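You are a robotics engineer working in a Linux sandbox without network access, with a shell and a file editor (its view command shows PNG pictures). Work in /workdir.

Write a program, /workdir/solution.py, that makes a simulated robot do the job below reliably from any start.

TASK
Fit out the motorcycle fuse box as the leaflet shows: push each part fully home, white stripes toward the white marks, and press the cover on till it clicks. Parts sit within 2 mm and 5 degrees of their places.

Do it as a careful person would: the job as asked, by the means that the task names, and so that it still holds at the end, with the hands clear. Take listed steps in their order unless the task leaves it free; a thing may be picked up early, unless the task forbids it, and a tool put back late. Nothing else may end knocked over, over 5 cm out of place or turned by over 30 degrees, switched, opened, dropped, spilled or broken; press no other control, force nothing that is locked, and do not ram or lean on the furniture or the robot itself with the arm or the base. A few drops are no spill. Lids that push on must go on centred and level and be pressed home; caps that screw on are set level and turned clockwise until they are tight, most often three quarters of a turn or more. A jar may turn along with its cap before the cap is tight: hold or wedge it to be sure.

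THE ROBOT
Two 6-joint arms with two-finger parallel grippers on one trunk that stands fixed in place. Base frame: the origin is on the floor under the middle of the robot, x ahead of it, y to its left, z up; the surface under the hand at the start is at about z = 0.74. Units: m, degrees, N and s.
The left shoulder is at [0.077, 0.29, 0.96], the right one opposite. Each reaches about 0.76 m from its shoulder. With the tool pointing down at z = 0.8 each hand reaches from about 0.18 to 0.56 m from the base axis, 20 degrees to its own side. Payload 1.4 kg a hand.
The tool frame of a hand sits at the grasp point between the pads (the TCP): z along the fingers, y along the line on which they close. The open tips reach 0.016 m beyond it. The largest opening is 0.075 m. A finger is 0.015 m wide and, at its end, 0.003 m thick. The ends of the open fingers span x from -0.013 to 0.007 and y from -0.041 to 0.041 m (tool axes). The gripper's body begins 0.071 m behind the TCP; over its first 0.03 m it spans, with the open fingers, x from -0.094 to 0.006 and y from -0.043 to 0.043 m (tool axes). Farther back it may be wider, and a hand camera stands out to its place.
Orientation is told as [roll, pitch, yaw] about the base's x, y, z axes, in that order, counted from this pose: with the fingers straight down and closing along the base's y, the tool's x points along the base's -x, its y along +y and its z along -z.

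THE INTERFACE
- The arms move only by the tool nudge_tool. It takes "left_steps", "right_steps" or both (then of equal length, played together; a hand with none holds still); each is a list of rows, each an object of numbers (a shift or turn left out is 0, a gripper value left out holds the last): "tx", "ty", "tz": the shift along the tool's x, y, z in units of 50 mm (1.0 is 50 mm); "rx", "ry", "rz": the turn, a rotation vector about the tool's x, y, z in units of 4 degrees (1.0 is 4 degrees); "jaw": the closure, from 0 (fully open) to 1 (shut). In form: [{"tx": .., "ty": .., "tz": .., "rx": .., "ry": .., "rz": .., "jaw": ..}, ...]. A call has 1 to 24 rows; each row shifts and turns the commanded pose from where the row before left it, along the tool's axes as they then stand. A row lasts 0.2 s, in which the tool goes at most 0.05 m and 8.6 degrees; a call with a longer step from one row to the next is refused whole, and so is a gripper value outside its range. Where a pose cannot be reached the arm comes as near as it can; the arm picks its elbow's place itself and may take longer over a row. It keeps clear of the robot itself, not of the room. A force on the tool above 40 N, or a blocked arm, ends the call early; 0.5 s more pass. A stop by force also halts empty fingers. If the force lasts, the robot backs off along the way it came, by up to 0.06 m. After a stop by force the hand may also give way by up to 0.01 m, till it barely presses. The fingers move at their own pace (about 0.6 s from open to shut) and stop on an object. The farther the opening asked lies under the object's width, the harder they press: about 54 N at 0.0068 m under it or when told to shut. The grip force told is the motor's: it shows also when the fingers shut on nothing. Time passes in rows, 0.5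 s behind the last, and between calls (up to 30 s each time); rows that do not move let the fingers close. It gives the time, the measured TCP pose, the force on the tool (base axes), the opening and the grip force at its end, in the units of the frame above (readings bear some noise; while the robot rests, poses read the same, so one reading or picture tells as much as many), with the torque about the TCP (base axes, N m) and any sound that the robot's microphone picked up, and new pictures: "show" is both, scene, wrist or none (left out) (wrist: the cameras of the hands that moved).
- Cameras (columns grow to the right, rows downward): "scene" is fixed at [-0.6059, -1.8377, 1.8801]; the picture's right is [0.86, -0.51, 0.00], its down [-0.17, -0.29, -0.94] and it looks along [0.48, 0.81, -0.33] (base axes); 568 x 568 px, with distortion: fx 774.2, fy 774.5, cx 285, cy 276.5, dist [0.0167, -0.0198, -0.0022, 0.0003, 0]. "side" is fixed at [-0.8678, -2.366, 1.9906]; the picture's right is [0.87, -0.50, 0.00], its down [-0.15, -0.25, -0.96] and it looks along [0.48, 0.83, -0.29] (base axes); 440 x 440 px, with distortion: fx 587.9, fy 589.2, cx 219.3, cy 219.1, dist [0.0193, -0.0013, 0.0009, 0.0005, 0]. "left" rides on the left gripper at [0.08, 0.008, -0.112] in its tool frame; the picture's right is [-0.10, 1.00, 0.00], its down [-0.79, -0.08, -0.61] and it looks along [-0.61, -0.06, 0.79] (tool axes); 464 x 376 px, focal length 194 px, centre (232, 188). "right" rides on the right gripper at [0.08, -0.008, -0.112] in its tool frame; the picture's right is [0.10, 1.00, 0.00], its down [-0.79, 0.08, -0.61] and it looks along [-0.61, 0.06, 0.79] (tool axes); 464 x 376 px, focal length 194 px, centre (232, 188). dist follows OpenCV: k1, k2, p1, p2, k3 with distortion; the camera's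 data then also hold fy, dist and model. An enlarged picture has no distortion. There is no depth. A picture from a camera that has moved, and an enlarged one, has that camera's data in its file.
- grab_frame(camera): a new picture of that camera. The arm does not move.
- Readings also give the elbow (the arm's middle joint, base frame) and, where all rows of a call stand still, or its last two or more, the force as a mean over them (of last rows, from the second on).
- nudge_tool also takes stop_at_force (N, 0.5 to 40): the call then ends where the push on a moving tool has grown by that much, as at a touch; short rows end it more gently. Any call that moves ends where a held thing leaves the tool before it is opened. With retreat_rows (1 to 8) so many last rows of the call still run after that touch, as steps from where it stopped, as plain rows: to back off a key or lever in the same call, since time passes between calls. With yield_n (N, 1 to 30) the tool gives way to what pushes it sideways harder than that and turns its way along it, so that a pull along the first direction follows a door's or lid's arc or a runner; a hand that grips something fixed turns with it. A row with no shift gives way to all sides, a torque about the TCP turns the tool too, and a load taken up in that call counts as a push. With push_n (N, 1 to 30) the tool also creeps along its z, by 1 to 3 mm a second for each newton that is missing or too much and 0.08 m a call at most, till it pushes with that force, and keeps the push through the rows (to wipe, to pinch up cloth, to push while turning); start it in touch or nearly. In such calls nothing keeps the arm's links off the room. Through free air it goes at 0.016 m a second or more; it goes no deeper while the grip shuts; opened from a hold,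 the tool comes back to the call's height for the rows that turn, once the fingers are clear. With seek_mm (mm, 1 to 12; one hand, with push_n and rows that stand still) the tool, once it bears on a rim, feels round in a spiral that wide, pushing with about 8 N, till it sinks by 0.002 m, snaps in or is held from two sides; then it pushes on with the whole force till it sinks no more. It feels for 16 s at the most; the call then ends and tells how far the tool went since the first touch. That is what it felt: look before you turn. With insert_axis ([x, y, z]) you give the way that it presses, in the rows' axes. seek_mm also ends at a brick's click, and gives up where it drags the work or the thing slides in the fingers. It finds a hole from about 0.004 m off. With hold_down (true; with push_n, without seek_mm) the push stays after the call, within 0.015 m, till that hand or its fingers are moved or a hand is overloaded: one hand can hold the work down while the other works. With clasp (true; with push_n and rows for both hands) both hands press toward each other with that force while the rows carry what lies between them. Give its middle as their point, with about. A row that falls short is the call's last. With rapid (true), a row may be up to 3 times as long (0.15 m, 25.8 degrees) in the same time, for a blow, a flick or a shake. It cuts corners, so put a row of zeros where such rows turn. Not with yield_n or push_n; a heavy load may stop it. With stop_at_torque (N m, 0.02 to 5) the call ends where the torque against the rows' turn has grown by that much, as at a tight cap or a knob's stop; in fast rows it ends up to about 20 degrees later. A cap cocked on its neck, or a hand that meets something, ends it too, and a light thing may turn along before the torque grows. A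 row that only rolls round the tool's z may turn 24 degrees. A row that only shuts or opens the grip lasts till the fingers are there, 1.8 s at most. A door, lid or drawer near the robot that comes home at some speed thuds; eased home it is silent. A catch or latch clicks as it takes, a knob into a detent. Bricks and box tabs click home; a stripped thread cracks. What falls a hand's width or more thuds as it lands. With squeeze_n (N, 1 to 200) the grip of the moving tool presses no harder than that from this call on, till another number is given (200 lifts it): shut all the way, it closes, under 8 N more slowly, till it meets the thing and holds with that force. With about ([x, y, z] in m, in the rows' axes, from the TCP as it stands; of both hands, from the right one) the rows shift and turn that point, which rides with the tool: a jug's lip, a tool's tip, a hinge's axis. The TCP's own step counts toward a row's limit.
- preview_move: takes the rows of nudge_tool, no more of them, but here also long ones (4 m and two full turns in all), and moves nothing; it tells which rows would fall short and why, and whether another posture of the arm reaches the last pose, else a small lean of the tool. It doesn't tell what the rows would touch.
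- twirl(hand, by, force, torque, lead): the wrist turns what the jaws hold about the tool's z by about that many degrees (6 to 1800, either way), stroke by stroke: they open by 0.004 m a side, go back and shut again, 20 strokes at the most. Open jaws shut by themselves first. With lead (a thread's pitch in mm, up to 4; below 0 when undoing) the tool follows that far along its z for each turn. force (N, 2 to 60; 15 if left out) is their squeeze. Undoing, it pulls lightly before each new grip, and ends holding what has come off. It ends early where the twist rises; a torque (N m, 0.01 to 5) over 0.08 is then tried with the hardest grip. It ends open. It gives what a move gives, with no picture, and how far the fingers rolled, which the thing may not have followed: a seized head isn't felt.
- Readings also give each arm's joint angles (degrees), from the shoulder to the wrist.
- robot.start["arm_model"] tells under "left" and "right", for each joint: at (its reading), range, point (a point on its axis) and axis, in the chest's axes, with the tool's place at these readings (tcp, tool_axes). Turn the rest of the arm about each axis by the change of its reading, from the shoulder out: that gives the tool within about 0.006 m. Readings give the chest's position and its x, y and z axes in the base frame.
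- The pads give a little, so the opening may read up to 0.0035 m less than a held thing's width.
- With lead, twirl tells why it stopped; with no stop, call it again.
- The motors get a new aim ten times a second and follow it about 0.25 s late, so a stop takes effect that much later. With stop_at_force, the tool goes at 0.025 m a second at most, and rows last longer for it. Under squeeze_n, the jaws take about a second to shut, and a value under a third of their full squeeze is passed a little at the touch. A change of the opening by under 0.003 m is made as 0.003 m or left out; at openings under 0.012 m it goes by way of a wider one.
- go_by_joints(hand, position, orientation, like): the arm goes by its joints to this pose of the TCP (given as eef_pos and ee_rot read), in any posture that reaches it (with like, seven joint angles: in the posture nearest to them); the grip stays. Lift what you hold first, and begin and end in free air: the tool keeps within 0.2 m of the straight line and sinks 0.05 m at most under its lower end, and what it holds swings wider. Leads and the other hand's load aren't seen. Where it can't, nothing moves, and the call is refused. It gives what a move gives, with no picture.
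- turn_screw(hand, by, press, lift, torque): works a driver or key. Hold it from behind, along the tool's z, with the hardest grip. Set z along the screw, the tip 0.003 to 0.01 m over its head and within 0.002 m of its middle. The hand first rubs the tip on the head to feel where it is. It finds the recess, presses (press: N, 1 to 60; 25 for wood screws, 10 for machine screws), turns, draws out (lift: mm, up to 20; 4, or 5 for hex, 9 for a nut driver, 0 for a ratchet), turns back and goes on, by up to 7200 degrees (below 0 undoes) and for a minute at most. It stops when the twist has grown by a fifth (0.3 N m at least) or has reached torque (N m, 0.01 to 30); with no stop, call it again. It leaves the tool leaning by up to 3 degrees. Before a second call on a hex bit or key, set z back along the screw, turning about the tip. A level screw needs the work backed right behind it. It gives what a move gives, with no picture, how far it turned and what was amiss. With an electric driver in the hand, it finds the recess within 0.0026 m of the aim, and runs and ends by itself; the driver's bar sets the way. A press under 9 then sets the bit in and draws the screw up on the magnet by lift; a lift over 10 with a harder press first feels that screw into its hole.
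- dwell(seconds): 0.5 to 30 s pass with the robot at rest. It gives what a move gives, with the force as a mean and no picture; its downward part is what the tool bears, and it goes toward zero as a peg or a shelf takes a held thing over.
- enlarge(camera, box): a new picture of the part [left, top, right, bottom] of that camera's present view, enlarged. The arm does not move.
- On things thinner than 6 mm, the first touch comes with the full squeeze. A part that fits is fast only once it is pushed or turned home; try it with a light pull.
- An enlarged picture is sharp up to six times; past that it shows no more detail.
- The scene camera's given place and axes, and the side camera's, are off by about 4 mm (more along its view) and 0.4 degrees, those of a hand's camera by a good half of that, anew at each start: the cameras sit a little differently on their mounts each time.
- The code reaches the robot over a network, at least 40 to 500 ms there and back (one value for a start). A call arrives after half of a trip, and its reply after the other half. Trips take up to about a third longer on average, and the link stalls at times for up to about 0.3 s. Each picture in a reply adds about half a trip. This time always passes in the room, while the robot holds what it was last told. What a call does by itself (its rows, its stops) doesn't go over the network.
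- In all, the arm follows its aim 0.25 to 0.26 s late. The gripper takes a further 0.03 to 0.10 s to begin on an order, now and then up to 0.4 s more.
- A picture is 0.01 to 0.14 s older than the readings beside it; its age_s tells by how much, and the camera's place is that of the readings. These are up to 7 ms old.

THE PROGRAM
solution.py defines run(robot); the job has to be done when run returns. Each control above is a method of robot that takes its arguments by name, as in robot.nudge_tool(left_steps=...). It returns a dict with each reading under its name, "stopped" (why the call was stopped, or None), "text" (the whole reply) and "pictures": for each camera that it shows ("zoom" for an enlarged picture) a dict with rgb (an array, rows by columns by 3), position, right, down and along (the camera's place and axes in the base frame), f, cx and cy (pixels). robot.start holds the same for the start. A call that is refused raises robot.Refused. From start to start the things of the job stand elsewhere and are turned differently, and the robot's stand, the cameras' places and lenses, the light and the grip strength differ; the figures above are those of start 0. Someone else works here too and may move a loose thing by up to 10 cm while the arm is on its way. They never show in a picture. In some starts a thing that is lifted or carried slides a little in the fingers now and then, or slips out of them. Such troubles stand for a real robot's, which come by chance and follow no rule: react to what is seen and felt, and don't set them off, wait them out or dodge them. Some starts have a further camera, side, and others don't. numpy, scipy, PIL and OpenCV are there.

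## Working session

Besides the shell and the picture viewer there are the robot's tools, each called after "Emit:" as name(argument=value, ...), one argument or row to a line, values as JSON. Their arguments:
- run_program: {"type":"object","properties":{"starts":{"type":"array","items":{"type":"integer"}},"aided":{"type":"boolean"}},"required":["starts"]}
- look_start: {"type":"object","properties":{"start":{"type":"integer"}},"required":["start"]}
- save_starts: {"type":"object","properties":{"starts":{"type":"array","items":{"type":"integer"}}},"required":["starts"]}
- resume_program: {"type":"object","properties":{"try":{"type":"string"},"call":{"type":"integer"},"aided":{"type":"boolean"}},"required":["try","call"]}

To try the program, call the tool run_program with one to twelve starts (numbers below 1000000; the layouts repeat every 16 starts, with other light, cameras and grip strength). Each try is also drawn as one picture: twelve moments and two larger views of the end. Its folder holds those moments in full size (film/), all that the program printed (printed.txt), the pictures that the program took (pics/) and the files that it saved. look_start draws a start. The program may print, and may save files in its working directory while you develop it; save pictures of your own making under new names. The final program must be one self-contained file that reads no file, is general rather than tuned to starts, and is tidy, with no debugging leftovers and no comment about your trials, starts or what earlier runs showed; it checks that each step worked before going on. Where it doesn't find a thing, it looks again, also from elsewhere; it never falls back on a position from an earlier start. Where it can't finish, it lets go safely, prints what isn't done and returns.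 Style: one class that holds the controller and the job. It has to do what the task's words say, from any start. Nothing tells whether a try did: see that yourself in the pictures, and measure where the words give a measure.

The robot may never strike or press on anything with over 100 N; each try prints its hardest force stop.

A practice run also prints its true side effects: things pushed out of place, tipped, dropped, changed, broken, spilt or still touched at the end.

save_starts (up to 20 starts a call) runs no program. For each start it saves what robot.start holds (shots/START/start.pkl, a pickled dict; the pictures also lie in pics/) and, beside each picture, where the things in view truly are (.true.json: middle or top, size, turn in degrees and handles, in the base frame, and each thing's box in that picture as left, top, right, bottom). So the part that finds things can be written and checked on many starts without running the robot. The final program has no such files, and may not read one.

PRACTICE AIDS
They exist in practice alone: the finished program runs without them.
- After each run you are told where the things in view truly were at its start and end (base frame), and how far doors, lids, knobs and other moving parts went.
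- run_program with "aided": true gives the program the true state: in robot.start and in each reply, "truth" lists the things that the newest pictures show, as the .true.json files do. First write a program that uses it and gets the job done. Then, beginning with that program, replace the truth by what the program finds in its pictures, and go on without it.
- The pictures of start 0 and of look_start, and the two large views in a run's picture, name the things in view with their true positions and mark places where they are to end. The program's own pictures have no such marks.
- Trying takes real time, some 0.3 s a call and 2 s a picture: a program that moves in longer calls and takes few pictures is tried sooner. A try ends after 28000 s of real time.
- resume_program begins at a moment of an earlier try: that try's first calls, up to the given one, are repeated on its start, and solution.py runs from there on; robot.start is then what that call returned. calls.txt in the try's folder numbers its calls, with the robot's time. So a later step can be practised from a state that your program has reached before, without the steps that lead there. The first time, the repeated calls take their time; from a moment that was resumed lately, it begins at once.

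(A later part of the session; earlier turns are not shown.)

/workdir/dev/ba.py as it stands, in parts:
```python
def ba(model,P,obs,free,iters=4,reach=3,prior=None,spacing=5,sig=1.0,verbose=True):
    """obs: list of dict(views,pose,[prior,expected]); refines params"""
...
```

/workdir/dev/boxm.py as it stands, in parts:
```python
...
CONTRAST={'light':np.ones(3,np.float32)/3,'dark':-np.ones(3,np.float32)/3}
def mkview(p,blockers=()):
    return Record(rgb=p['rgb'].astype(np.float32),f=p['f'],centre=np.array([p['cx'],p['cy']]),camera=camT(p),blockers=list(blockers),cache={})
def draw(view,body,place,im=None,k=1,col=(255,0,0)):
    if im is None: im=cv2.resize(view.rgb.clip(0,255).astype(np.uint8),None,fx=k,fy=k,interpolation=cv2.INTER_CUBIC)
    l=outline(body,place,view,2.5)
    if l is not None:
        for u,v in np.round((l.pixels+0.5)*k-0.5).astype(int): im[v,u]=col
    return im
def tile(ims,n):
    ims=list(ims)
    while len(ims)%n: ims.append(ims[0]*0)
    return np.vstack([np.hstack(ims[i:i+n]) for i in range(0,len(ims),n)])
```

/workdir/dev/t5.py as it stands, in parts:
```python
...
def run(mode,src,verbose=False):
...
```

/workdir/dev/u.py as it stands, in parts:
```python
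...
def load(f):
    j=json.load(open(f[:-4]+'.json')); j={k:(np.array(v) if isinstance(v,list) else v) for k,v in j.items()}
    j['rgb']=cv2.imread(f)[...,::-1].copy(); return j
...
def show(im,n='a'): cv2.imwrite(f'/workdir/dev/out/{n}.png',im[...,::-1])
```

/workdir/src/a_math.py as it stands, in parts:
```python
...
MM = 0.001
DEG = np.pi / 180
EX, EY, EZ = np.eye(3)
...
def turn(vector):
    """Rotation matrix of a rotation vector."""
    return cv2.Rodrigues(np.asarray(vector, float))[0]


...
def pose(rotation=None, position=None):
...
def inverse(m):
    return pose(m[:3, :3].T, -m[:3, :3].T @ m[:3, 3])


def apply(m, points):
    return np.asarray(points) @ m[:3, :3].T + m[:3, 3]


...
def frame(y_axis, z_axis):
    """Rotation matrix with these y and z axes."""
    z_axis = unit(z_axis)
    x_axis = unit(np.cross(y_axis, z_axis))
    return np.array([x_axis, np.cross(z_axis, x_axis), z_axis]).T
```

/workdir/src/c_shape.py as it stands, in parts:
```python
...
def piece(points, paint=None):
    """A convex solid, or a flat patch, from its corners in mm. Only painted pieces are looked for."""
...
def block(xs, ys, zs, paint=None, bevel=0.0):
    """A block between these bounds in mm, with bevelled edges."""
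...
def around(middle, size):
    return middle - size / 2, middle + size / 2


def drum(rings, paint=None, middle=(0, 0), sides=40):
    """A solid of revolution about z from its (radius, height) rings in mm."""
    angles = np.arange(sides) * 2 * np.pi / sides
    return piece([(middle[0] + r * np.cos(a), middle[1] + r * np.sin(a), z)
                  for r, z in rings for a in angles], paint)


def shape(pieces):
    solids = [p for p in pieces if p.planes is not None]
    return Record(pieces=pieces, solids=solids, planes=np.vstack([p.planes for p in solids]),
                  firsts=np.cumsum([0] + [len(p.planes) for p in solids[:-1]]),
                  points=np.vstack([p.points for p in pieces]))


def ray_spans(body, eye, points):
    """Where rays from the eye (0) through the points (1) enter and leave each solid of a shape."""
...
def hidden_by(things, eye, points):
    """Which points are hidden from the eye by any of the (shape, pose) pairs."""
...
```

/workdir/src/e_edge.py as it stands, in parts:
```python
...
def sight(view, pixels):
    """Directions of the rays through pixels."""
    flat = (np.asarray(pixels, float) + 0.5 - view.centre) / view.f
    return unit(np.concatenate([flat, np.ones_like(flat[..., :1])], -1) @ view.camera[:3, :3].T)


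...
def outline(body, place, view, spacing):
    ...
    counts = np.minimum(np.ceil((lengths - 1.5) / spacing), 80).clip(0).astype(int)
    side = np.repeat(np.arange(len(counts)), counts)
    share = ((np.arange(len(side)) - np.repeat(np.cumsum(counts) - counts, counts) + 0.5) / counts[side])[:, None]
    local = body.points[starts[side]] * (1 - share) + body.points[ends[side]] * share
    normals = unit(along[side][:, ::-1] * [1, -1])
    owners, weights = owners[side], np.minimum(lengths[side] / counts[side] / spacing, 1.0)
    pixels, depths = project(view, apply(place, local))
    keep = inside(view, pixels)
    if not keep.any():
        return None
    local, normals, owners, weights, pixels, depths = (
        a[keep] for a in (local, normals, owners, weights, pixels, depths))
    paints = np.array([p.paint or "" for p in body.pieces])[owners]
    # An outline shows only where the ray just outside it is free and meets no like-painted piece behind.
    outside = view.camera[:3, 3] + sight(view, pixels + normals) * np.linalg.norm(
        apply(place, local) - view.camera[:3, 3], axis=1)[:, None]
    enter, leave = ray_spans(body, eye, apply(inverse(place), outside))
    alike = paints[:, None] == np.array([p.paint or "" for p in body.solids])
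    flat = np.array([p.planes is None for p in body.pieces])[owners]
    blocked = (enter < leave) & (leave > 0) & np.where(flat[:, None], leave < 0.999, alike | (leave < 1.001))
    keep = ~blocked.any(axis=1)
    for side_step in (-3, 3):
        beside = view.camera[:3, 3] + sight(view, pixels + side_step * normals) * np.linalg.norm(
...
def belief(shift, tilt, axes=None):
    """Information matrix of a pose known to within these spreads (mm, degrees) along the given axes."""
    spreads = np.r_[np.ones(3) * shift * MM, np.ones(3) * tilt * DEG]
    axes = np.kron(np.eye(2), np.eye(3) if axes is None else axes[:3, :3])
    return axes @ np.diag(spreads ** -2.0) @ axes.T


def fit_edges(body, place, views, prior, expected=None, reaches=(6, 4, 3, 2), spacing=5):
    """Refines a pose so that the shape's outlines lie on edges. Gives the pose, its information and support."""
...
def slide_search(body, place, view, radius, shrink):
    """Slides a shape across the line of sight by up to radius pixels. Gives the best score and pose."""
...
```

```bash
cd /workdir && cat > dev/t6.py <<'EOF'
from t5 import *
run('Ts','cam',True)
run('Tsg','cam',True)
run('Tsgbd','cam')
run('Tsk','cam')
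EOF
export OMP_NUM_THREADS=1; time python3 dev/t6.py
```

```text
14 left rms [0.5  0.38 0.74 0.41 0.41 0.38] 
   off [ 0.36  0.11 -0.07 -1.13 -1.   -2.25] box [ 7.5 -3.6 -2.1 -0.   0.  -0. ] tool [-1.6 -0.8  0.8  0.2 -0.1 -0. ] 
   s [-0.14 -0.06 -0.04 -0.09 -0.08 -0.06]
14 right rms [0.68 0.68 0.59 0.36 0.26 0.47] 
   off [ 0.08  0.74 -0.94 -2.41 -0.99  2.25] box [17.7  1.8 -3.3  0.   0.   0. ] tool [-1.9  1.   0.3 -0.2 -0.1  0. ] 
   s [-0.14 -0.05 -0.02 -0.06 -0.02 -0.03]
1 left rms [0.94 0.74 1.36 0.87 0.91 0.54] 
   off [-0.1   0.6  -0.36  3.92  0.65  1.11] box [-10.3  -0.6  -0.8  -0.    0.    0. ] tool [-1.9 -0.5  1.6  0.4 -0.2  0.1] 
   s [-0.16 -0.07 -0.03 -0.1  -0.1  -0.08]
1 right rms [0.36 0.42 0.51 0.43 0.26 0.35] 
   off [-0.23  0.61 -0.31  1.1   0.69  0.85] box [-1.5  2.  -1.6  0.   0.  -0. ] tool [-1.2  0.5 -0.3 -0.1 -0.1 -0. ] 
   s [-0.16 -0.07 -0.01 -0.05 -0.01 -0.03]
6 left rms [0.51 0.58 0.88 0.67 0.63 0.54] 
   off [ 0.06  0.47  0.48 -1.34  1.04 -1.79] box [ 5.7  1.5 -5.9 -0.   0.  -0. ] tool [-8.7 -4.2  7.5 -0.4  0.2  0.3] 
   s [-0.13 -0.06 -0.1  -0.13  0.   -0.05]
6 right rms [0.79 0.7  0.64 0.9  0.65 0.46] 
   off [-0.01  0.16  0.24 -3.21 -0.99 -0.99] box [14.9 -2.2 -5.2  0.   0.   0. ] tool [-0.9 -0.5  1.  -0.   0.   0. ] 
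   s [-0.07 -0.1  -0.02 -0.06  0.01 -0.01]
7 left rms [0.49 0.54 0.58 0.34 0.24 0.38] 
   off [ 0.03  0.38  0.13  0.43  0.   -0.56] box [ 0.  -1.  -3.4 -0.   0.   0. ] tool [-1.9  0.5  0.9  0.1 -0.  -0.1] 
   s [-0.12 -0.05 -0.04 -0.05 -0.06 -0.06]
7 right rms [0.68 0.68 0.54 0.31 0.37 0.43] 
   off [-0.03  0.45 -0.4  -2.61  0.12 -1.51] box [14.5  1.3 -4.2  0.   0.   0. ] tool [-0.3 -0.2  1.3 -0.1 -0.1 -0. ] 
   s [-0.11 -0.08 -0.   -0.03 -0.11 -0.05]
Ts cam [0.64 0.6  0.78 0.58 0.52 0.45]
14 left rms [0.29 0.35 0.6  0.41 0.37 0.36] 
   off [ 0.39 -0.7  -0.22 -1.14 -1.01 -2.23] box [ 6.9 -3.1 -0.8 -0.   0.  -0. ] tool [-1.7 -0.8  0.7  0.2 -0.1 -0. ] 
   g [-0.    0.05  0.06  0.25  0.08 -0.45] 
   s [-0.13 -0.08  0.   -0.03 -0.07 -0.06]
14 right rms [0.65 0.7  0.51 0.31 0.29 0.38] 
   off [ 0.08  0.37 -1.36 -2.41 -0.96  2.26] box [17.4  1.7 -2.9  0.   0.   0. ] tool [-2.   1.   0.8 -0.2 -0.1  0. ] 
   g [0.   0.01 0.1  0.07 0.38 0.12] 
   s [-0.13 -0.05 -0.02 -0.05  0.02 -0.04]
1 left rms [0.71 0.61 1.24 0.88 0.69 0.63] 
   off [-0.04 -0.55 -0.3   3.95  0.66  1.16] box [-10.6   0.1   1.6  -0.    0.    0. ] tool [-2.1 -0.6  1.2  0.4 -0.2  0.1] 
   g [-0.    0.08 -0.01  0.4  -0.5  -0.91] 
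   s [-0.16 -0.11  0.01 -0.01 -0.15 -0.07]
1 right rms [0.23 0.37 0.43 0.34 0.25 0.27] 
   off [-0.21 -0.3  -0.31  1.2   0.69  0.87] box [-2.2  1.7  0.6  0.   0.  -0. ] tool [-1.2  0.5  0.  -0.1 -0.1 -0. ] 
   g [0.   0.04 0.01 0.29 0.36 0.11] 
   s [-0.15 -0.07 -0.02 -0.03  0.02 -0.05]
6 left rms [0.43 0.57 0.84 0.66 0.6  0.54] 
   off [ 0.07 -0.55  0.6  -1.25  1.04 -1.79] box [ 5.   1.9 -3.  -0.   0.  -0. ] tool [-8.8 -4.2  7.3 -0.4  0.2  0.3] 
   g [-0.    0.05 -0.02  0.32 -0.14 -0.72] 
   s [-0.12 -0.06 -0.08 -0.1   0.01 -0.06]
6 right rms [0.64 0.68 0.65 0.79 0.49 0.56] 
   off [-0.02 -0.29  0.22 -3.31 -1.04 -1.  ] box [14.8 -2.4 -4.   0.   0.   0. ] tool [-0.9 -0.4  0.7 -0.1  0.  -0. ] 
   g [ 0.    0.03 -0.    0.32 -0.47 -1.64] 
   s [-0.09 -0.12 -0.03 -0.   -0.09 -0.03]
7 left rms [0.44 0.51 0.52 0.3  0.28 0.3 ] 
   off [ 0.03 -0.43  0.12  0.46 -0.05 -0.56] box [-0.5 -0.8 -1.5 -0.   0.   0. ] tool [-2.   0.5  1.1  0.1 -0.  -0.1] 
   g [ 0.    0.04  0.01  0.3   0.31 -0.4 ] 
   s [-0.11 -0.05 -0.02 -0.03 -0.03 -0.07]
7 right rms [0.57 0.66 0.45 0.36 0.32 0.39] 
   off [-0.04 -0.26 -0.41 -2.66  0.13 -1.51] box [14.   1.  -2.7  0.   0.   0. ] tool [-0.4 -0.1  1.3 -0.1 -0.1 -0.1] 
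   g [-0.    0.04  0.02  0.32  0.16 -0.51] 
   s [-0.1  -0.09  0.01  0.02 -0.08 -0.07]
Tsg cam [0.52 0.57 0.71 0.55 0.44 0.45]
Tsgbd cam [0.47 0.51 0.63 0.49 0.43 0.41]
Tsk cam [0.58 0.55 0.73 0.51 0.45 0.46]
real	0m38.987s
user	0m38.823s
sys	0m0.054s
```

```bash
cd /workdir && cat > dev/t7.py <<'EOF'
from u import *
D=pickle.load(open('runs/008_start16/set.pkl','rb'))
for t in D['truth'][:30]: print(t)
print([ (p['kind'],p.get('name')) for p in D['pics']][20:])
print(D['pics'][-1].keys())
for s in range(16):
    T_={}
    for f in glob.glob(f'shots/{s}/pics/*.true.json'):
        j=json.load(open(f)); j=j if isinstance(j,list) else j.get('things',j)
        for t in j: T_[t['name'],tuple(np.round(t.get('centre',[0]),2))]=t
    print(s,[np.round(np.array(t['centre'])+([0.015,-0.28,0] if 'fuse' in t['name'] else [0.005,0.28,0]),3)[:2] for k,t in T_.items() if 'holder' in t['name']])
EOF
python3 dev/t7.py
```

```text
{'name': 'red blade fuse', 'centre': [0.584, 0.049, 0.742], 'size': [0.005, 0.019, 0.019], 'yaw': 146.0, 'tilt': 88, 'foot_top_z': [0.739, 0.745]}
{'name': 'green blade fuse', 'centre': [0.474, 0.023, 0.742], 'size': [0.005, 0.019, 0.019], 'yaw': 66.0, 'tilt': 88, 'foot_top_z': [0.739, 0.745]}
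{'name': 'blue blade fuse', 'centre': [0.535, 0.074, 0.742], 'size': [0.005, 0.019, 0.019], 'yaw': -63.0, 'tilt': 88, 'foot_top_z': [0.739, 0.745]}
{'name': 'orange blade fuse', 'centre': [0.366, 0.062, 0.742], 'size': [0.005, 0.019, 0.019], 'yaw': 164.0, 'tilt': 88, 'foot_top_z': [0.739, 0.745]}
{'name': 'yellow blade fuse', 'centre': [0.647, 0.092, 0.742], 'size': [0.005, 0.019, 0.019], 'yaw': 160.0, 'tilt': 88, 'foot_top_z': [0.739, 0.745]}
{'name': 'black relay', 'centre': [0.346, -0.029, 0.754], 'size': [0.028, 0.028, 0.036], 'yaw': 33.0, 'tilt': 90, 'foot_top_z': [0.74, 0.768]}
{'name': 'black relay', 'centre': [0.414, -0.271, 0.754], 'size': [0.028, 0.028, 0.036], 'yaw': -54.0, 'tilt': 90, 'foot_top_z': [0.74, 0.768]}
{'name': 'black relay', 'centre': [0.406, -0.381, 0.754], 'size': [0.028, 0.028, 0.036], 'yaw': 33.0, 'tilt': 90, 'foot_top_z': [0.74, 0.768]}
{'name': 'flasher can', 'centre': [0.519, 0.324, 0.755], 'size': [0.03, 0.03, 0.044], 'yaw': -34.0, 'tilt': 90, 'foot_top_z': [0.736, 0.774]}
{'name': 'ignition module', 'centre': [0.421, -0.491, 0.752], 'size': [0.054, 0.024, 0.052], 'yaw': -148.0, 'tilt': 90, 'foot_top_z': [0.74, 0.764]}
{'name': 'brown diode', 'centre': [0.414, 0.222, 0.746], 'size': [0.02, 0.013, 0.025], 'yaw': 95.0, 'tilt': 90, 'foot_top_z': [0.74, 0.753]}
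{'name': 'clear fuse cover', 'centre': [0.35, -0.137, 0.752], 'size': [0.159, 0.035, 0.024], 'yaw': -13.0, 'tilt': 0, 'foot_top_z': [0.74, 0.764]}
{'name': 'fuse holder', 'centre': [0.535, 0.16, 0.748], 'size': [0.13, 0.16, 0.016], 'yaw': -90.0, 'tilt': 0, 'foot_top_z': [0.74, 0.756]}
{'name': 'relay holder', 'centre': [0.545, -0.4, 0.748], 'size': [0.17, 0.14, 0.016], 'yaw': -90.0, 'tilt': 0, 'foot_top_z': [0.74, 0.756]}
[('survey', None), ('survey', None), ('survey', None), ('survey', None), ('part', None), ('part', None), ('part', None), ('part', None), ('part', None), ('part', None), ('part', None), ('box', None), ('box', None), ('box', None), ('part', None), ('part', None), ('part', None), ('part', None), ('part', None), ('box', None), ('box', None), ('box', None)]
dict_keys(['position', 'right', 'down', 'along', 'f', 'cx', 'cy', 'age_s', 'rgb', 'h', 'kind', 'box', 'q', 'pose'])
0 [array([ 0.55, -0.12])]
1 [array([0.55, 0.03]), array([0.55, 0.03])]
2 [array([ 0.6 , -0.07])]
3 [array([ 0.6 , -0.12]), array([ 0.6 , -0.12])]
4 [array([ 0.6 , -0.07]), array([ 0.6 , -0.07])]
5 [array([ 0.55, -0.17]), array([ 0.55, -0.17])]
6 [array([ 0.55, -0.07]), array([ 0.55, -0.07])]
7 [array([ 0.55, -0.07]), array([ 0.55, -0.07])]
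8 [array([ 0.55, -0.07]), array([ 0.55, -0.07])]
9 [array([ 0.55, -0.07])]
10 []
11 [array([ 0.55, -0.02]), array([ 0.55, -0.02])]
12 [array([ 0.55, -0.07]), array([ 0.55, -0.07])]
13 [array([0.55, 0.03]), array([0.55, 0.03])]
14 [array([0.55, 0.03]), array([0.55, 0.03])]
15 [array([ 0.6 , -0.02]), array([ 0.6 , -0.02])]
```

```bash
cd /workdir && cat > dev/t7.py <<'EOF'
from u import *
from collections import defaultdict
exec(open('src/a_math.py').read()); exec(open('dev/boxm.py').read())
G=defaultdict(list)
for f in sorted(glob.glob('runs/00[78]*/set.pkl')):
    D=pickle.load(open(f,'rb'))
    for p in D['pics']:
        if p['kind']=='part':
            n=p['truth']['name']; p['set']=f[5:16]; G['fuse' if 'blade' in n else n.split()[-1]].append(p)
print({k:len(v) for k,v in G.items()})
pickle.dump(dict(G),open('dev/out/parts.pkl','wb'))
ims=[]
for k in ('fuse','relay','module','diode','can'):
    ims+=[p['rgb'] for p in G[k][1::max(1,len(G[k])//4)][:4]]
show(cv2.resize(tile(ims,4),None,fx=0.9,fy=0.9,interpolation=cv2.INTER_AREA))
EOF
python3 dev/t7.py
```

```text
{'fuse': 83, 'can': 14, 'relay': 41, 'module': 14, 'cover': 14, 'diode': 14}
```

View /workdir/dev/out/a.png

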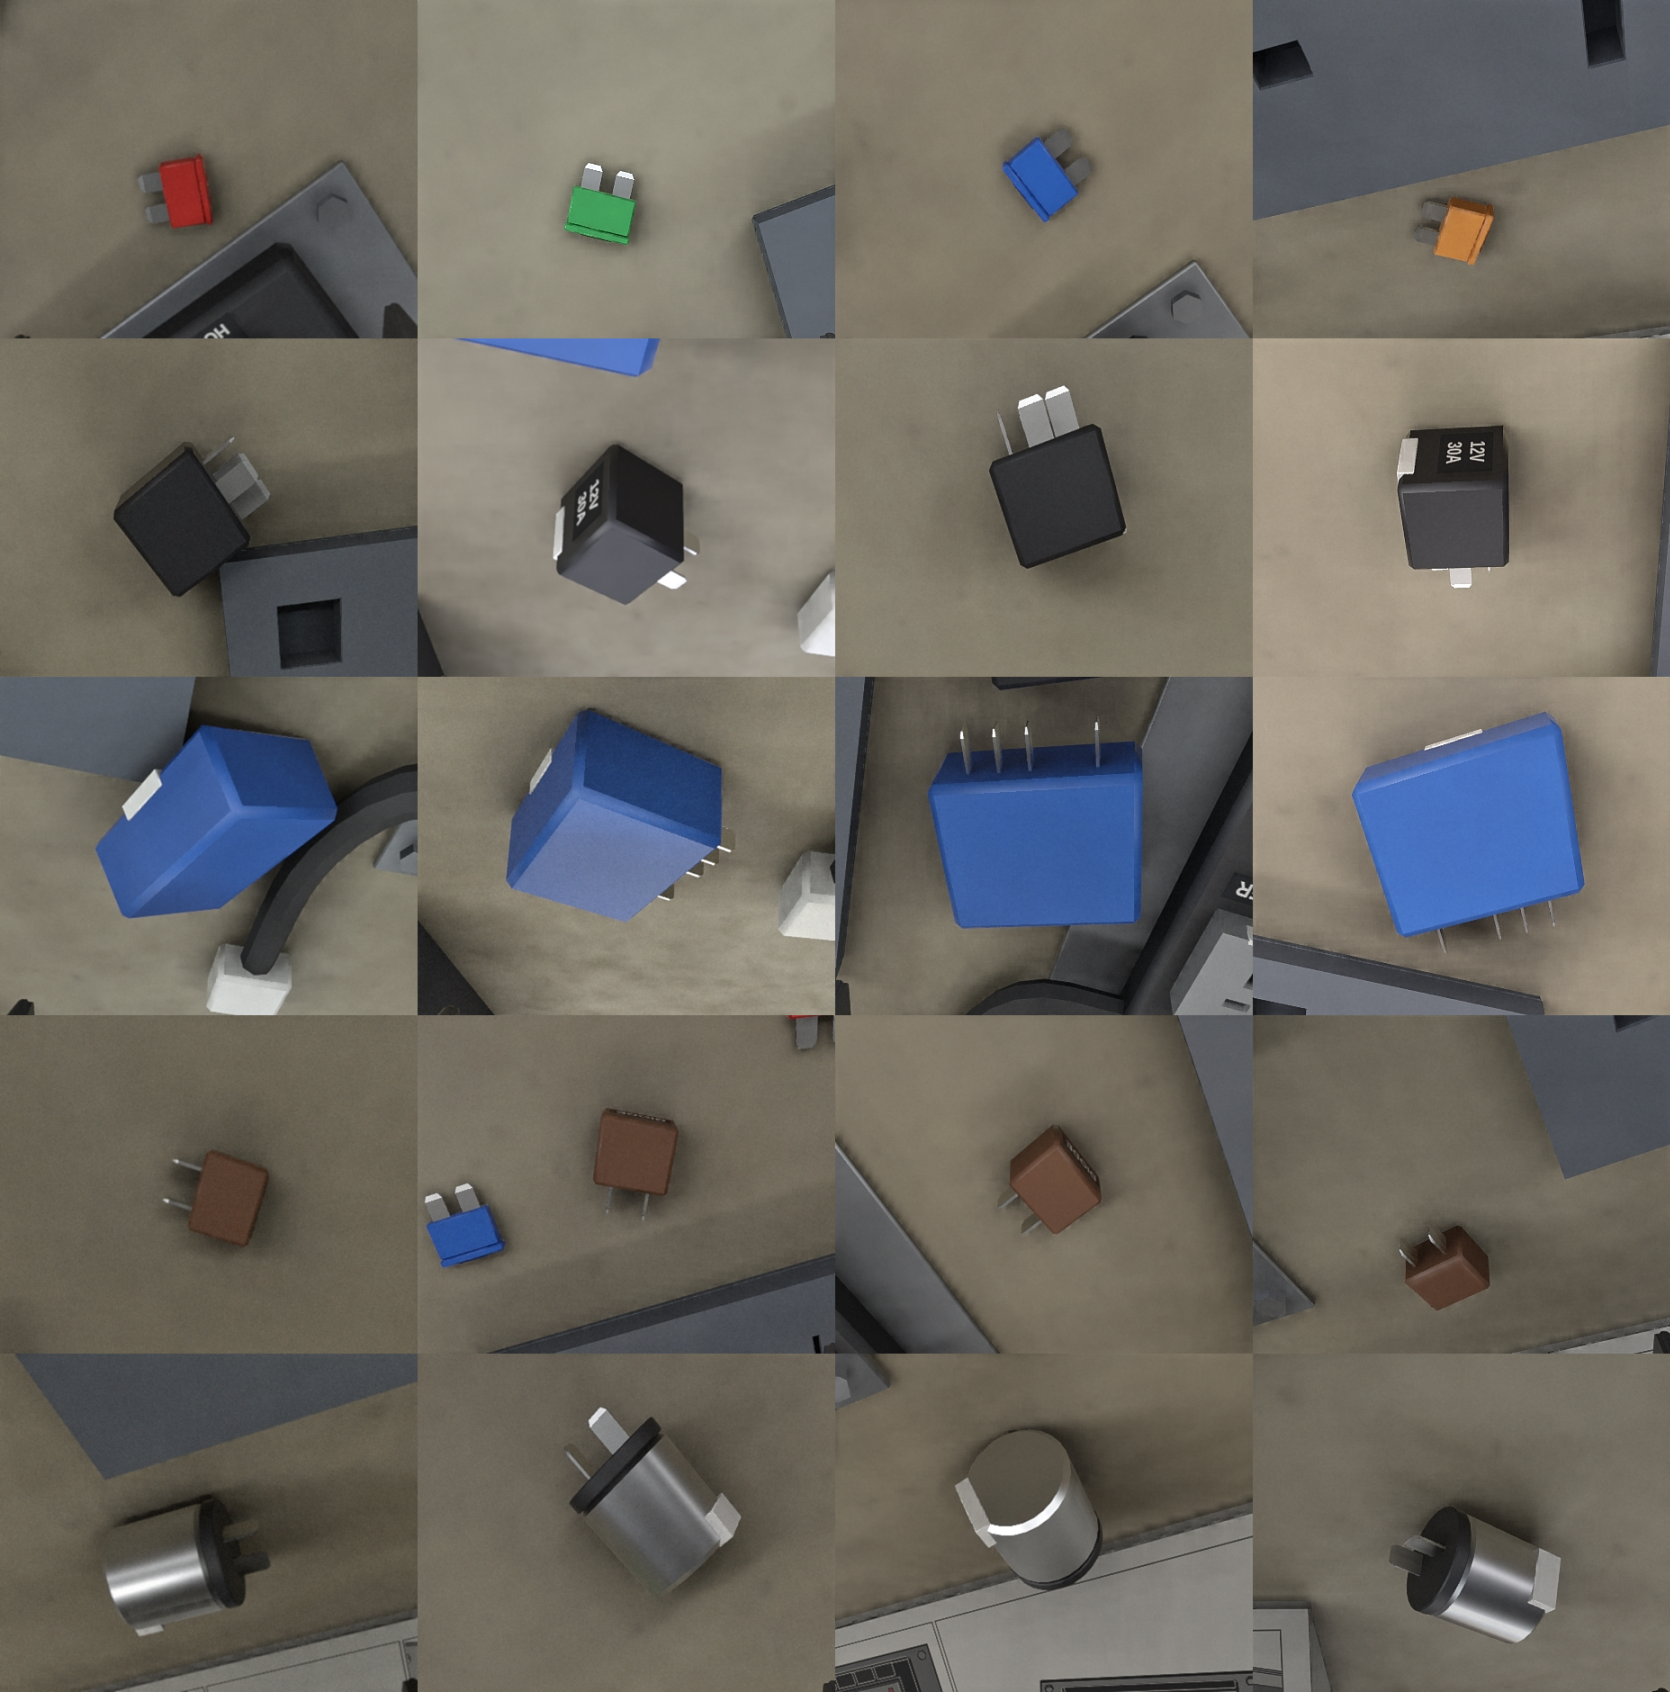

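```bash
cd /workdir && cat > dev/partm.py <<'EOF'
def blade(x,y,along,width,length,taper=1.5,thick=0.8):
    pts=[]
    for z,w,t in ((0,width,thick),(taper-length,width,thick),(-length,width-1.6,0.3)):
        pts+=[(x+a*(w if along else t)/2,y+b*(t if along else w)/2,z) for a in (-1,1) for b in (-1,1)]
    return piece(pts,'metal')
def fusem(P,paint):
    g=Record(**P)
    return shape([block(around(0,g.w),around(0,g.t),(0,g.h1+0.5),paint,g.b),block(around(0,g.hw),around(0,g.ht),(g.h1,g.h),paint,g.b2)]+[blade(s*g.px,0,1,g.pw,g.pl) for s in (1,-1)])
def relaym(P,paint='black'):
    g=Record(**P)
    return shape([block(around(0,g.wx),around(0,g.wy),(0,g.h),paint,g.b),block((g.sx0,g.sx1),around(0,g.sy),(g.sz0,g.sz1),'white'),blade(g.r1,0,0,g.pw,g.pl),blade(g.r3,0,1,g.pw,g.pl)]+[blade(g.r0,s*g.r2,1,g.pw,g.pl) for s in (1,-1)])
def modulem(P,paint='blue'):
    g=Record(**P)
    return shape([block(around(0,g.wx),around(0,g.wy),(0,g.h),paint,g.b),block((g.sx0,g.sx1),around(0,g.sy),(g.sz0,g.sz1),'white')]+[blade(g.m0,m,1,g.pw,g.pl) for m in (g.m1,g.m2,g.m3,g.m4)])
def diodem(P,paint='brown'):
    g=Record(**P)
    return shape([block(around(0,g.wx),around(0,g.wy),(0,g.h),paint,g.b)]+[blade(0,s*g.d1,1,g.pw,g.pl) for s in (1,-1)])
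def canm(P,paint='can'):
    g=Record(**P)
    return shape([drum([(g.r,g.h0),(g.r,g.h-g.b),(g.r-g.b,g.h)],paint),drum([(g.r0,0),(g.r0,g.h0)],'black'),block((g.sx0,g.sx1),around(0,g.sy),(g.sz0,g.sz1),'white'),blade(g.f1,0,0,g.pw,g.pl),blade(g.f2,0,1,g.pw,g.pl)])
PM=dict(fuse=(fusem,dict(w=18.5,t=4.,h1=10.,h=12.5,hw=19.,ht=5.,b=0.4,b2=0.4,px=4.6,pw=5.2,pl=6.5)),
 relay=(relaym,dict(wx=28.,wy=28.,h=25.,b=1.6,sx0=-14.3,sx1=-9.5,sy=14.,sz0=21.,sz1=25.4,r0=0.,r1=8.,r2=8.4,r3=-7.,pw=6.3,pl=11.)),
 module=(modulem,dict(wx=24.,wy=54.,h=42.,b=2.,sx0=-12.3,sx1=-7.5,sy=16.,sz0=38.,sz1=42.4,m0=2.,m1=17.,m2=9.,m3=1.,m4=-16.,pw=6.3,pl=10.)),
 diode=(diodem,dict(wx=13.,wy=20.,h=17.,b=1.2,d1=5.,pw=6.3,pl=8.)),
 can=(canm,dict(r=14.6,r0=15.,h0=4.,h=34.,b=1.3,sx0=-15.3,sx1=-10.5,sy=14.,sz0=30.,sz1=34.4,f1=6.,f2=-5.,pw=6.3,pl=10.)))
for k,c in dict(red=(.7,-.5,-.3),green=(-.6,.7,-.2),blue=(-.55,-.1,.65),orange=(.65,-.1,-.6),yellow=(.4,.35,-.75),purple=(.25,-.75,.5),brown=(.6,-1.1,0.1),black=(-.33,-.33,-.33),white=(.4,.3,.25)).items(): CONTRAST[k]=np.array(c,np.float32)
def rests(kind,body):
    ups={'fuse':[EY],'diode':[EX,EY],'relay':[EX,EY,-EX,-EY],'module':[EX,-EX],'can':[np.array([np.cos(a),np.sin(a),0]) for a in np.arange(12)*np.pi/6]}[kind]
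    return [frame(np.cross(u,EZ),u).T for u in ups]
def evidence(r): return sum(h-0.45*c for h,c in r.by_paint.values())
EOF
cat > dev/t8.py <<'EOF'
from u import *
import time
for f in ('src/a_math.py','src/c_shape.py','src/e_edge.py','dev/boxm.py','dev/ba.py','dev/partm.py'): exec(open(f).read())
G=pickle.load(open('dev/out/parts.pkl','rb')); OUT={}
for kind in PM:
    fn,P=PM[kind]; obs=[]; t0=time.time()
    for p in G[kind][:30]:
        t=p['truth']; paint=t['name'].split()[0] if kind=='fuse' else fn.__defaults__[0]; Bm=fn(P,paint); v=mkview(p); mid=(Bm.points.min(0)+Bm.points.max(0))/2; c=[]
        for R in rests(kind,Bm):
            for a in np.arange(24 if kind!='can' else 12)*(15 if kind!='can' else 30)*DEG:
                Rr=turn(EZ*a)@R; M=pose(Rr,np.array(t['centre'])-Rr@mid); c.append(slide_search(Bm,M,v,110,4))
        c.sort(key=lambda a:-a[0]); rs=[fit_edges(Bm,M,[v],belief(8,(3,3,10) if kind!='can' else 15),reaches=(12,8,6,4,3,2,2),spacing=4) for s,M in c[:10]]
        r=max(rs,key=evidence); obs.append(dict(views=[v],pose=r.pose,support=r.support,paint=paint,set=p['set'],tilt=t['tilt']))
    print(kind,'%.1f'%(time.time()-t0),np.round([o['support'] for o in obs],2)); OUT[kind]=obs
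pickle.dump({k:[dict(pose=o['pose'],support=o['support'],paint=o['paint']) for o in v] for k,v in OUT.items()},open('dev/out/partfits.pkl','wb'))
ims=[]
for kind in PM:
    fn,P=PM[kind]; ims+=[draw(o['views'][0],fn(P,o['paint']),o['pose'])[20:-20,60:-60] for o in OUT[kind][1::3][:5]]
show(tile(ims,5))
EOF
OMP_NUM_THREADS=1 python3 dev/t8.py
```

```text
fuse 3.8 [0.88 0.93 0.76 0.73 0.74 0.93 0.78 0.84 0.86 0.92 0.93 0.86 0.85 0.94 0.89 0.6  0.82 0.82 0.91 0.96 0.81 0.87 0.85 0.85 0.86 0.73 0.92 0.96 0.87 0.8 ]
relay 9.0 [0.69 0.75 0.8  0.73 0.63 0.63 0.68 0.76 0.71 0.75 0.84 0.58 0.75 0.68 0.72 0.77 0.67 0.72 0.68 0.69 0.8  0.83 0.66 0.61 0.6  0.66 0.69 0.62 0.73 0.76]
module 3.6 [0.88 0.26 0.86 0.47 0.78 0.86 0.93 0.9  0.91 0.89 0.86 0.91 0.78 0.95]
diode 2.1 [0.91 0.85 0.89 0.82 0.89 0.74 0.88 0.91 0.88 0.93 0.89 0.77 0.91 0.9 ]
can 6.8 [0.53 0.58 0.54 0.61 0.49 0.64 0.37 0.69 0.66 0.55 0.61 0.61 0.34 0.38]
```

View /workdir/dev/out/a.png

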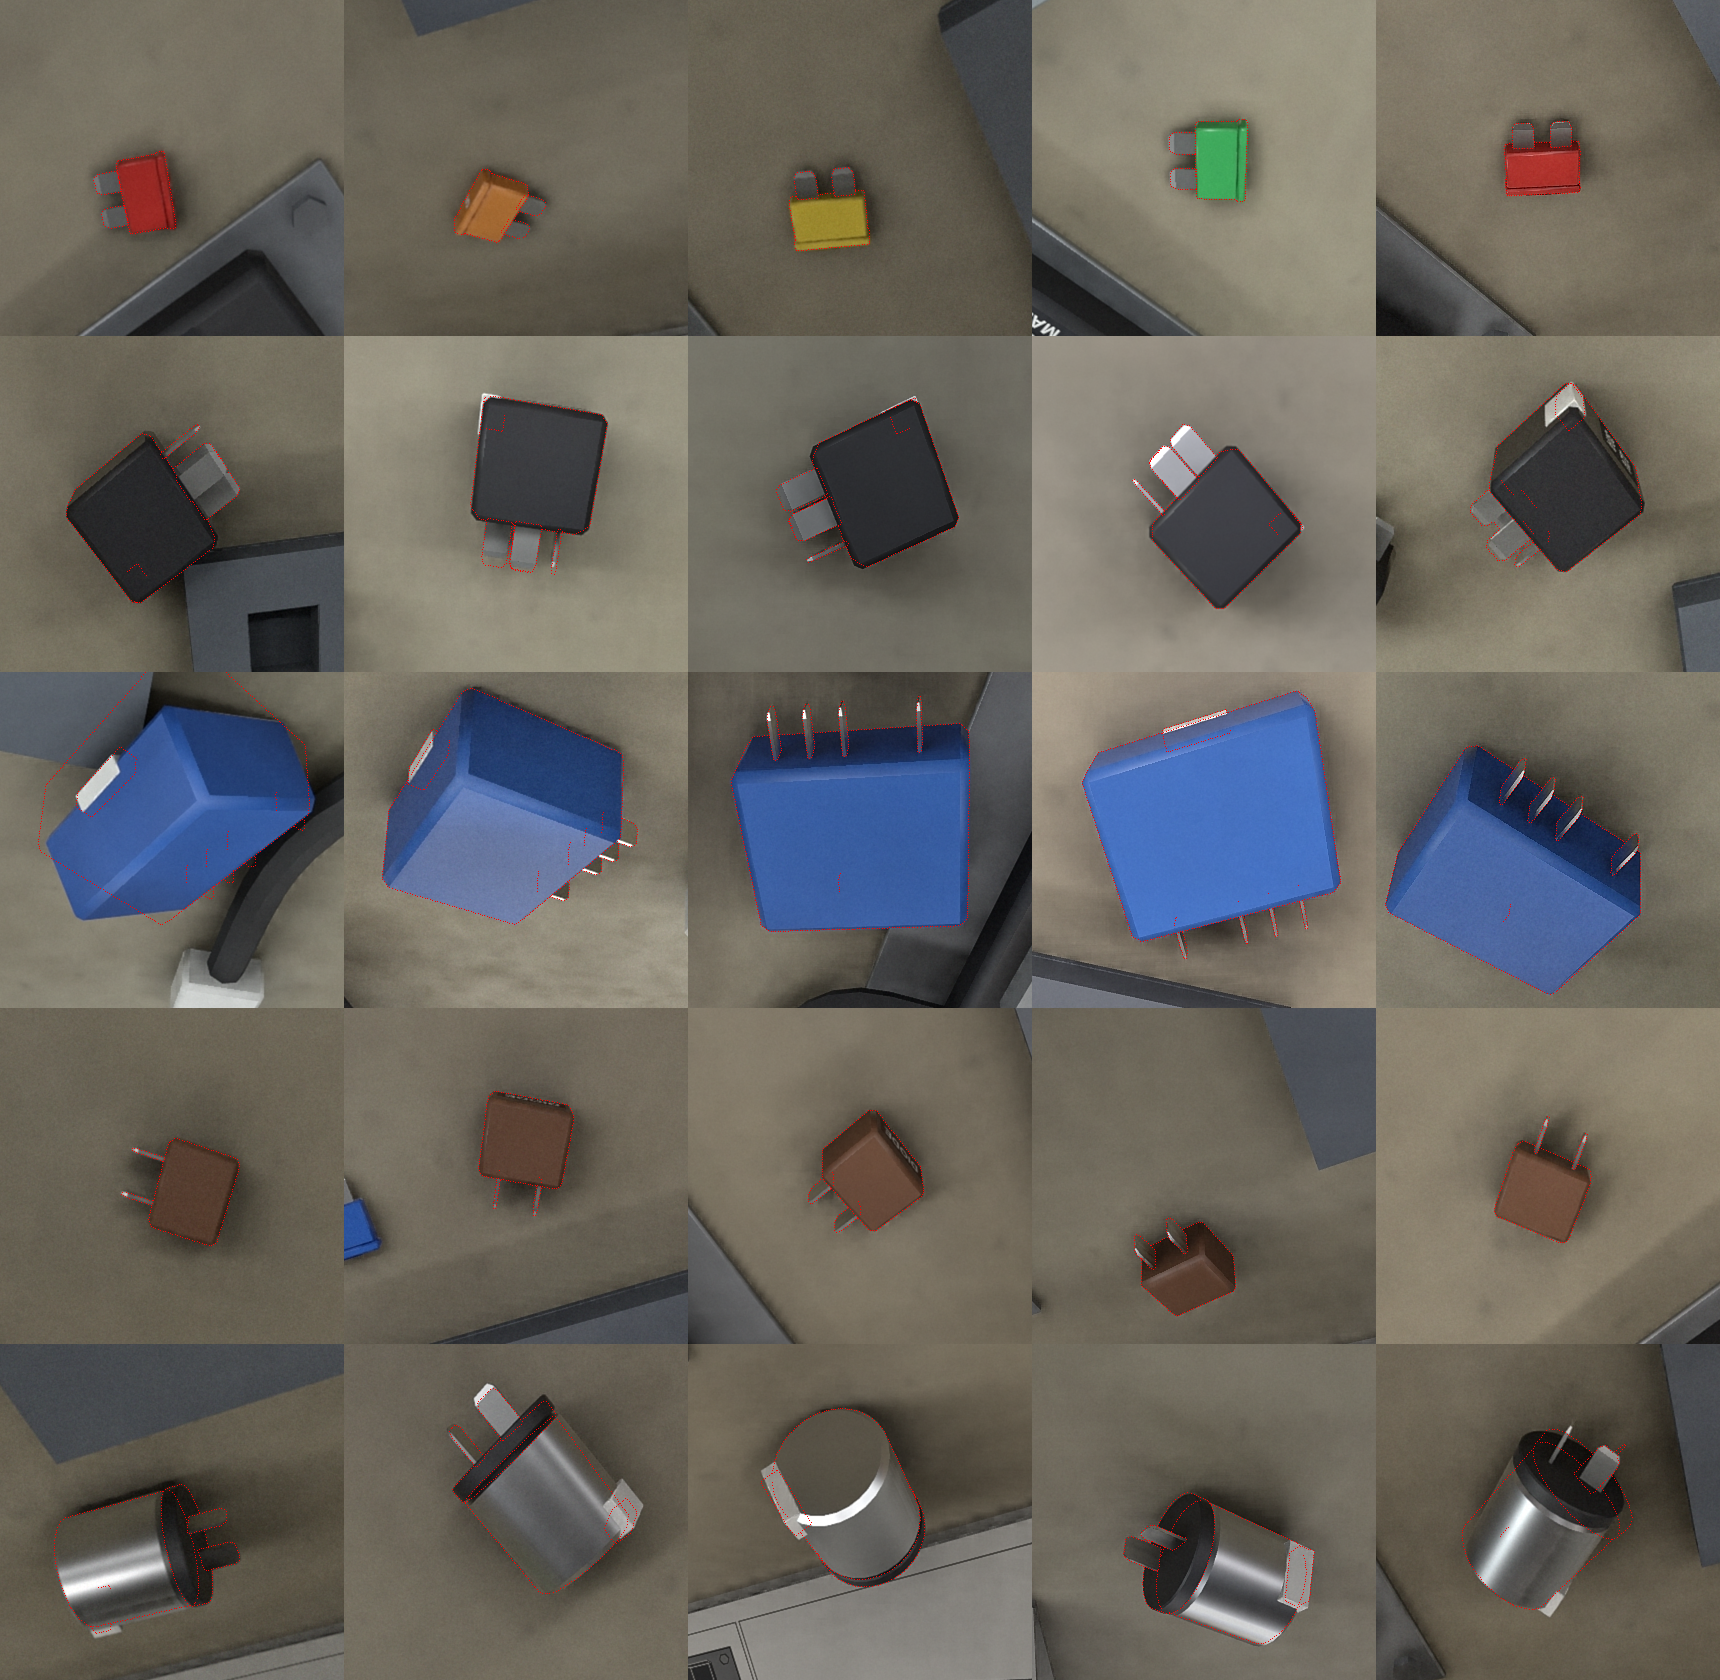

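```bash
cd /workdir && python3 - <<'EOF'
s=open('src/e_edge.py').read()
a=s.index("    outside = view.camera[:3, 3] + sight(view, pixels + normals)"); b=s.index("    if not keep.any():\n        return None\n    return Record(local=local[keep]")
s=s[:a]+'''    ranges = np.linalg.norm(local - eye, axis=1)[:, None]

    def beside(step):
        return view.camera[:3, 3] + sight(view, pixels + step * normals) * ranges

    enter, leave = ray_spans(body, eye, apply(inverse(place), beside(1)))
    alike = paints[:, None] == np.array([p.paint or "" for p in body.solids])
    keep = ~((enter < leave) & (leave > 0) & (alike | (enter < 1 - 0.8 * MM / ranges))).any(axis=1)
    for step in (-3, 3):
        keep &= ~hidden_by(view.blockers, view.camera[:3, 3], beside(step))
'''+s[b:]
open('src/e_edge.py','w').write(s)
s=open('dev/partm.py').read()
s=s.replace("sx0=-14.3,sx1=-9.5,sy=14.,sz0=21.,sz1=25.4","sx0=-14.5,sx1=-9.,sy=16.,sz0=20.,sz1=25.5").replace("sx0=-15.3,sx1=-10.5,sy=14.,sz0=30.,sz1=34.4","sx0=-15.5,sx1=-10.,sy=16.,sz0=29.,sz1=34.5").replace("sx0=-12.3,sx1=-7.5,sy=16.,sz0=38.,sz1=42.4","sx0=-12.5,sx1=-7.,sy=16.,sz0=37.,sz1=42.5")
open('dev/partm.py','w').write(s)
EOF
cat > dev/t9.py <<'EOF'
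from u import *
for f in ('src/a_math.py','src/c_shape.py','src/e_edge.py','dev/boxm.py','dev/ba.py','dev/partm.py'): exec(open(f).read())
G=pickle.load(open('dev/out/parts.pkl','rb')); F=pickle.load(open('dev/out/partfits.pkl','rb')); ims=[]
CONTRAST['any']=None
for kind,fixed in dict(fuse=['hw','b','b2'],relay=['wx'],module=['wy'],diode=['wy'],can=['r0']).items():
    fn,P=PM[kind]
    obs=[dict(views=[mkview(p)],pose=o['pose'],paint=o['paint'],prior=belief(8,10)) for p,o in zip(G[kind],F[kind]) if o['support']>(0.45 if kind=='can' else 0.6)]
    paint='any' if kind=='fuse' else obs[0]['paint']; m=lambda P:fn(P,paint); free=[k for k in P if k not in fixed]
    P=ba(m,P,obs,free,3,5,verbose=False,spacing=4); P=ba(m,P,obs,free,3,3,verbose=False,spacing=4); print(kind,np.mean([o['support'] for o in obs]))
    if kind in ('relay','can'): ims+=[draw(o['views'][0],m(P),o['pose'],k=2)[130:-130,220:-220] for o in obs[:8]]
show(cv2.resize(tile(ims,4),None,fx=0.85,fy=0.85,interpolation=cv2.INTER_AREA))
EOF
export OMP_NUM_THREADS=1; python3 dev/t8.py; python3 dev/t9.py | awk 'NR%3!=1'
```

```text
fuse 3.7 [0.86 0.93 0.83 0.82 0.81 0.93 0.81 0.84 0.84 0.92 0.92 0.87 0.83 0.94 0.88 0.92 0.82 0.85 0.89 0.96 0.89 0.85 0.83 0.84 0.84 0.81 0.93 0.96 0.85 0.87]
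relay 7.7 [0.8  0.8  0.81 0.77 0.83 0.65 0.84 0.84 0.8  0.77 0.9  0.69 0.77 0.77 0.75 0.82 0.71 0.76 0.74 0.84 0.86 0.75 0.66 0.72 0.65 0.86 0.8  0.69 0.76 0.76]
module 3.3 [0.92 0.27 0.94 0.47 0.91 0.87 0.96 0.92 0.94 0.93 0.95 0.94 0.9  0.97]
diode 2.0 [0.91 0.85 0.88 0.85 0.9  0.76 0.89 0.96 0.88 0.93 0.89 0.83 0.92 0.9 ]
can 5.9 [0.58 0.63 0.65 0.66 0.48 0.65 0.33 0.74 0.69 0.63 0.7  0.64 0.34 0.45]
w=18.25(0.06), t=4.68(0.08), h1=10.48(0.08), h=12.39(0.05), ht=5.54(0.12), px=4.60(0.02), pw=5.17(0.03), pl=6.87(0.04)
fuse 0.9309107702740697
wy=28.12(0.05), h=26.02(0.03), b=1.50(0.03), sx0=-14.41(0.03), sx1=-10.09(0.07), sy=15.84(0.12), sz0=18.08(0.06), sz1=26.36(0.04), r0=-0.02(0.02), r1=8.03(0.02), r2=8.49(0.03), r3=-7.06(0.02), pw=6.23(0.02), pl=10.10(0.03)
relay 0.9060614398646847
wx=24.07(0.08), h=42.00(0.02), b=2.06(0.03), sx0=-11.66(0.17), sx1=-7.96(0.26), sy=15.57(0.26), sz0=37.00(1.00), sz1=42.43(0.05), m0=2.08(0.07), m1=17.03(0.03), m2=9.03(0.03), m3=1.00(0.02), m4=-16.01(0.03), pw=6.24(0.10), pl=10.01(0.06)
module 0.9377076515320112
wx=13.18(0.10), h=17.03(0.06), b=1.07(0.06), d1=5.01(0.02), pw=6.29(0.10), pl=7.95(0.09)
diode 0.8933430464822169
r=14.89(0.03), h0=3.78(0.03), h=34.30(0.09), b=1.87(0.11), sx0=-14.92(0.08), sx1=-10.85(0.20), sy=15.90(0.19), sz0=28.65(0.27), sz1=34.48(0.10), f1=6.15(0.05), f2=-4.99(0.05), pw=6.30(0.05), pl=10.30(0.06)
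can 0.7111942234725949
```

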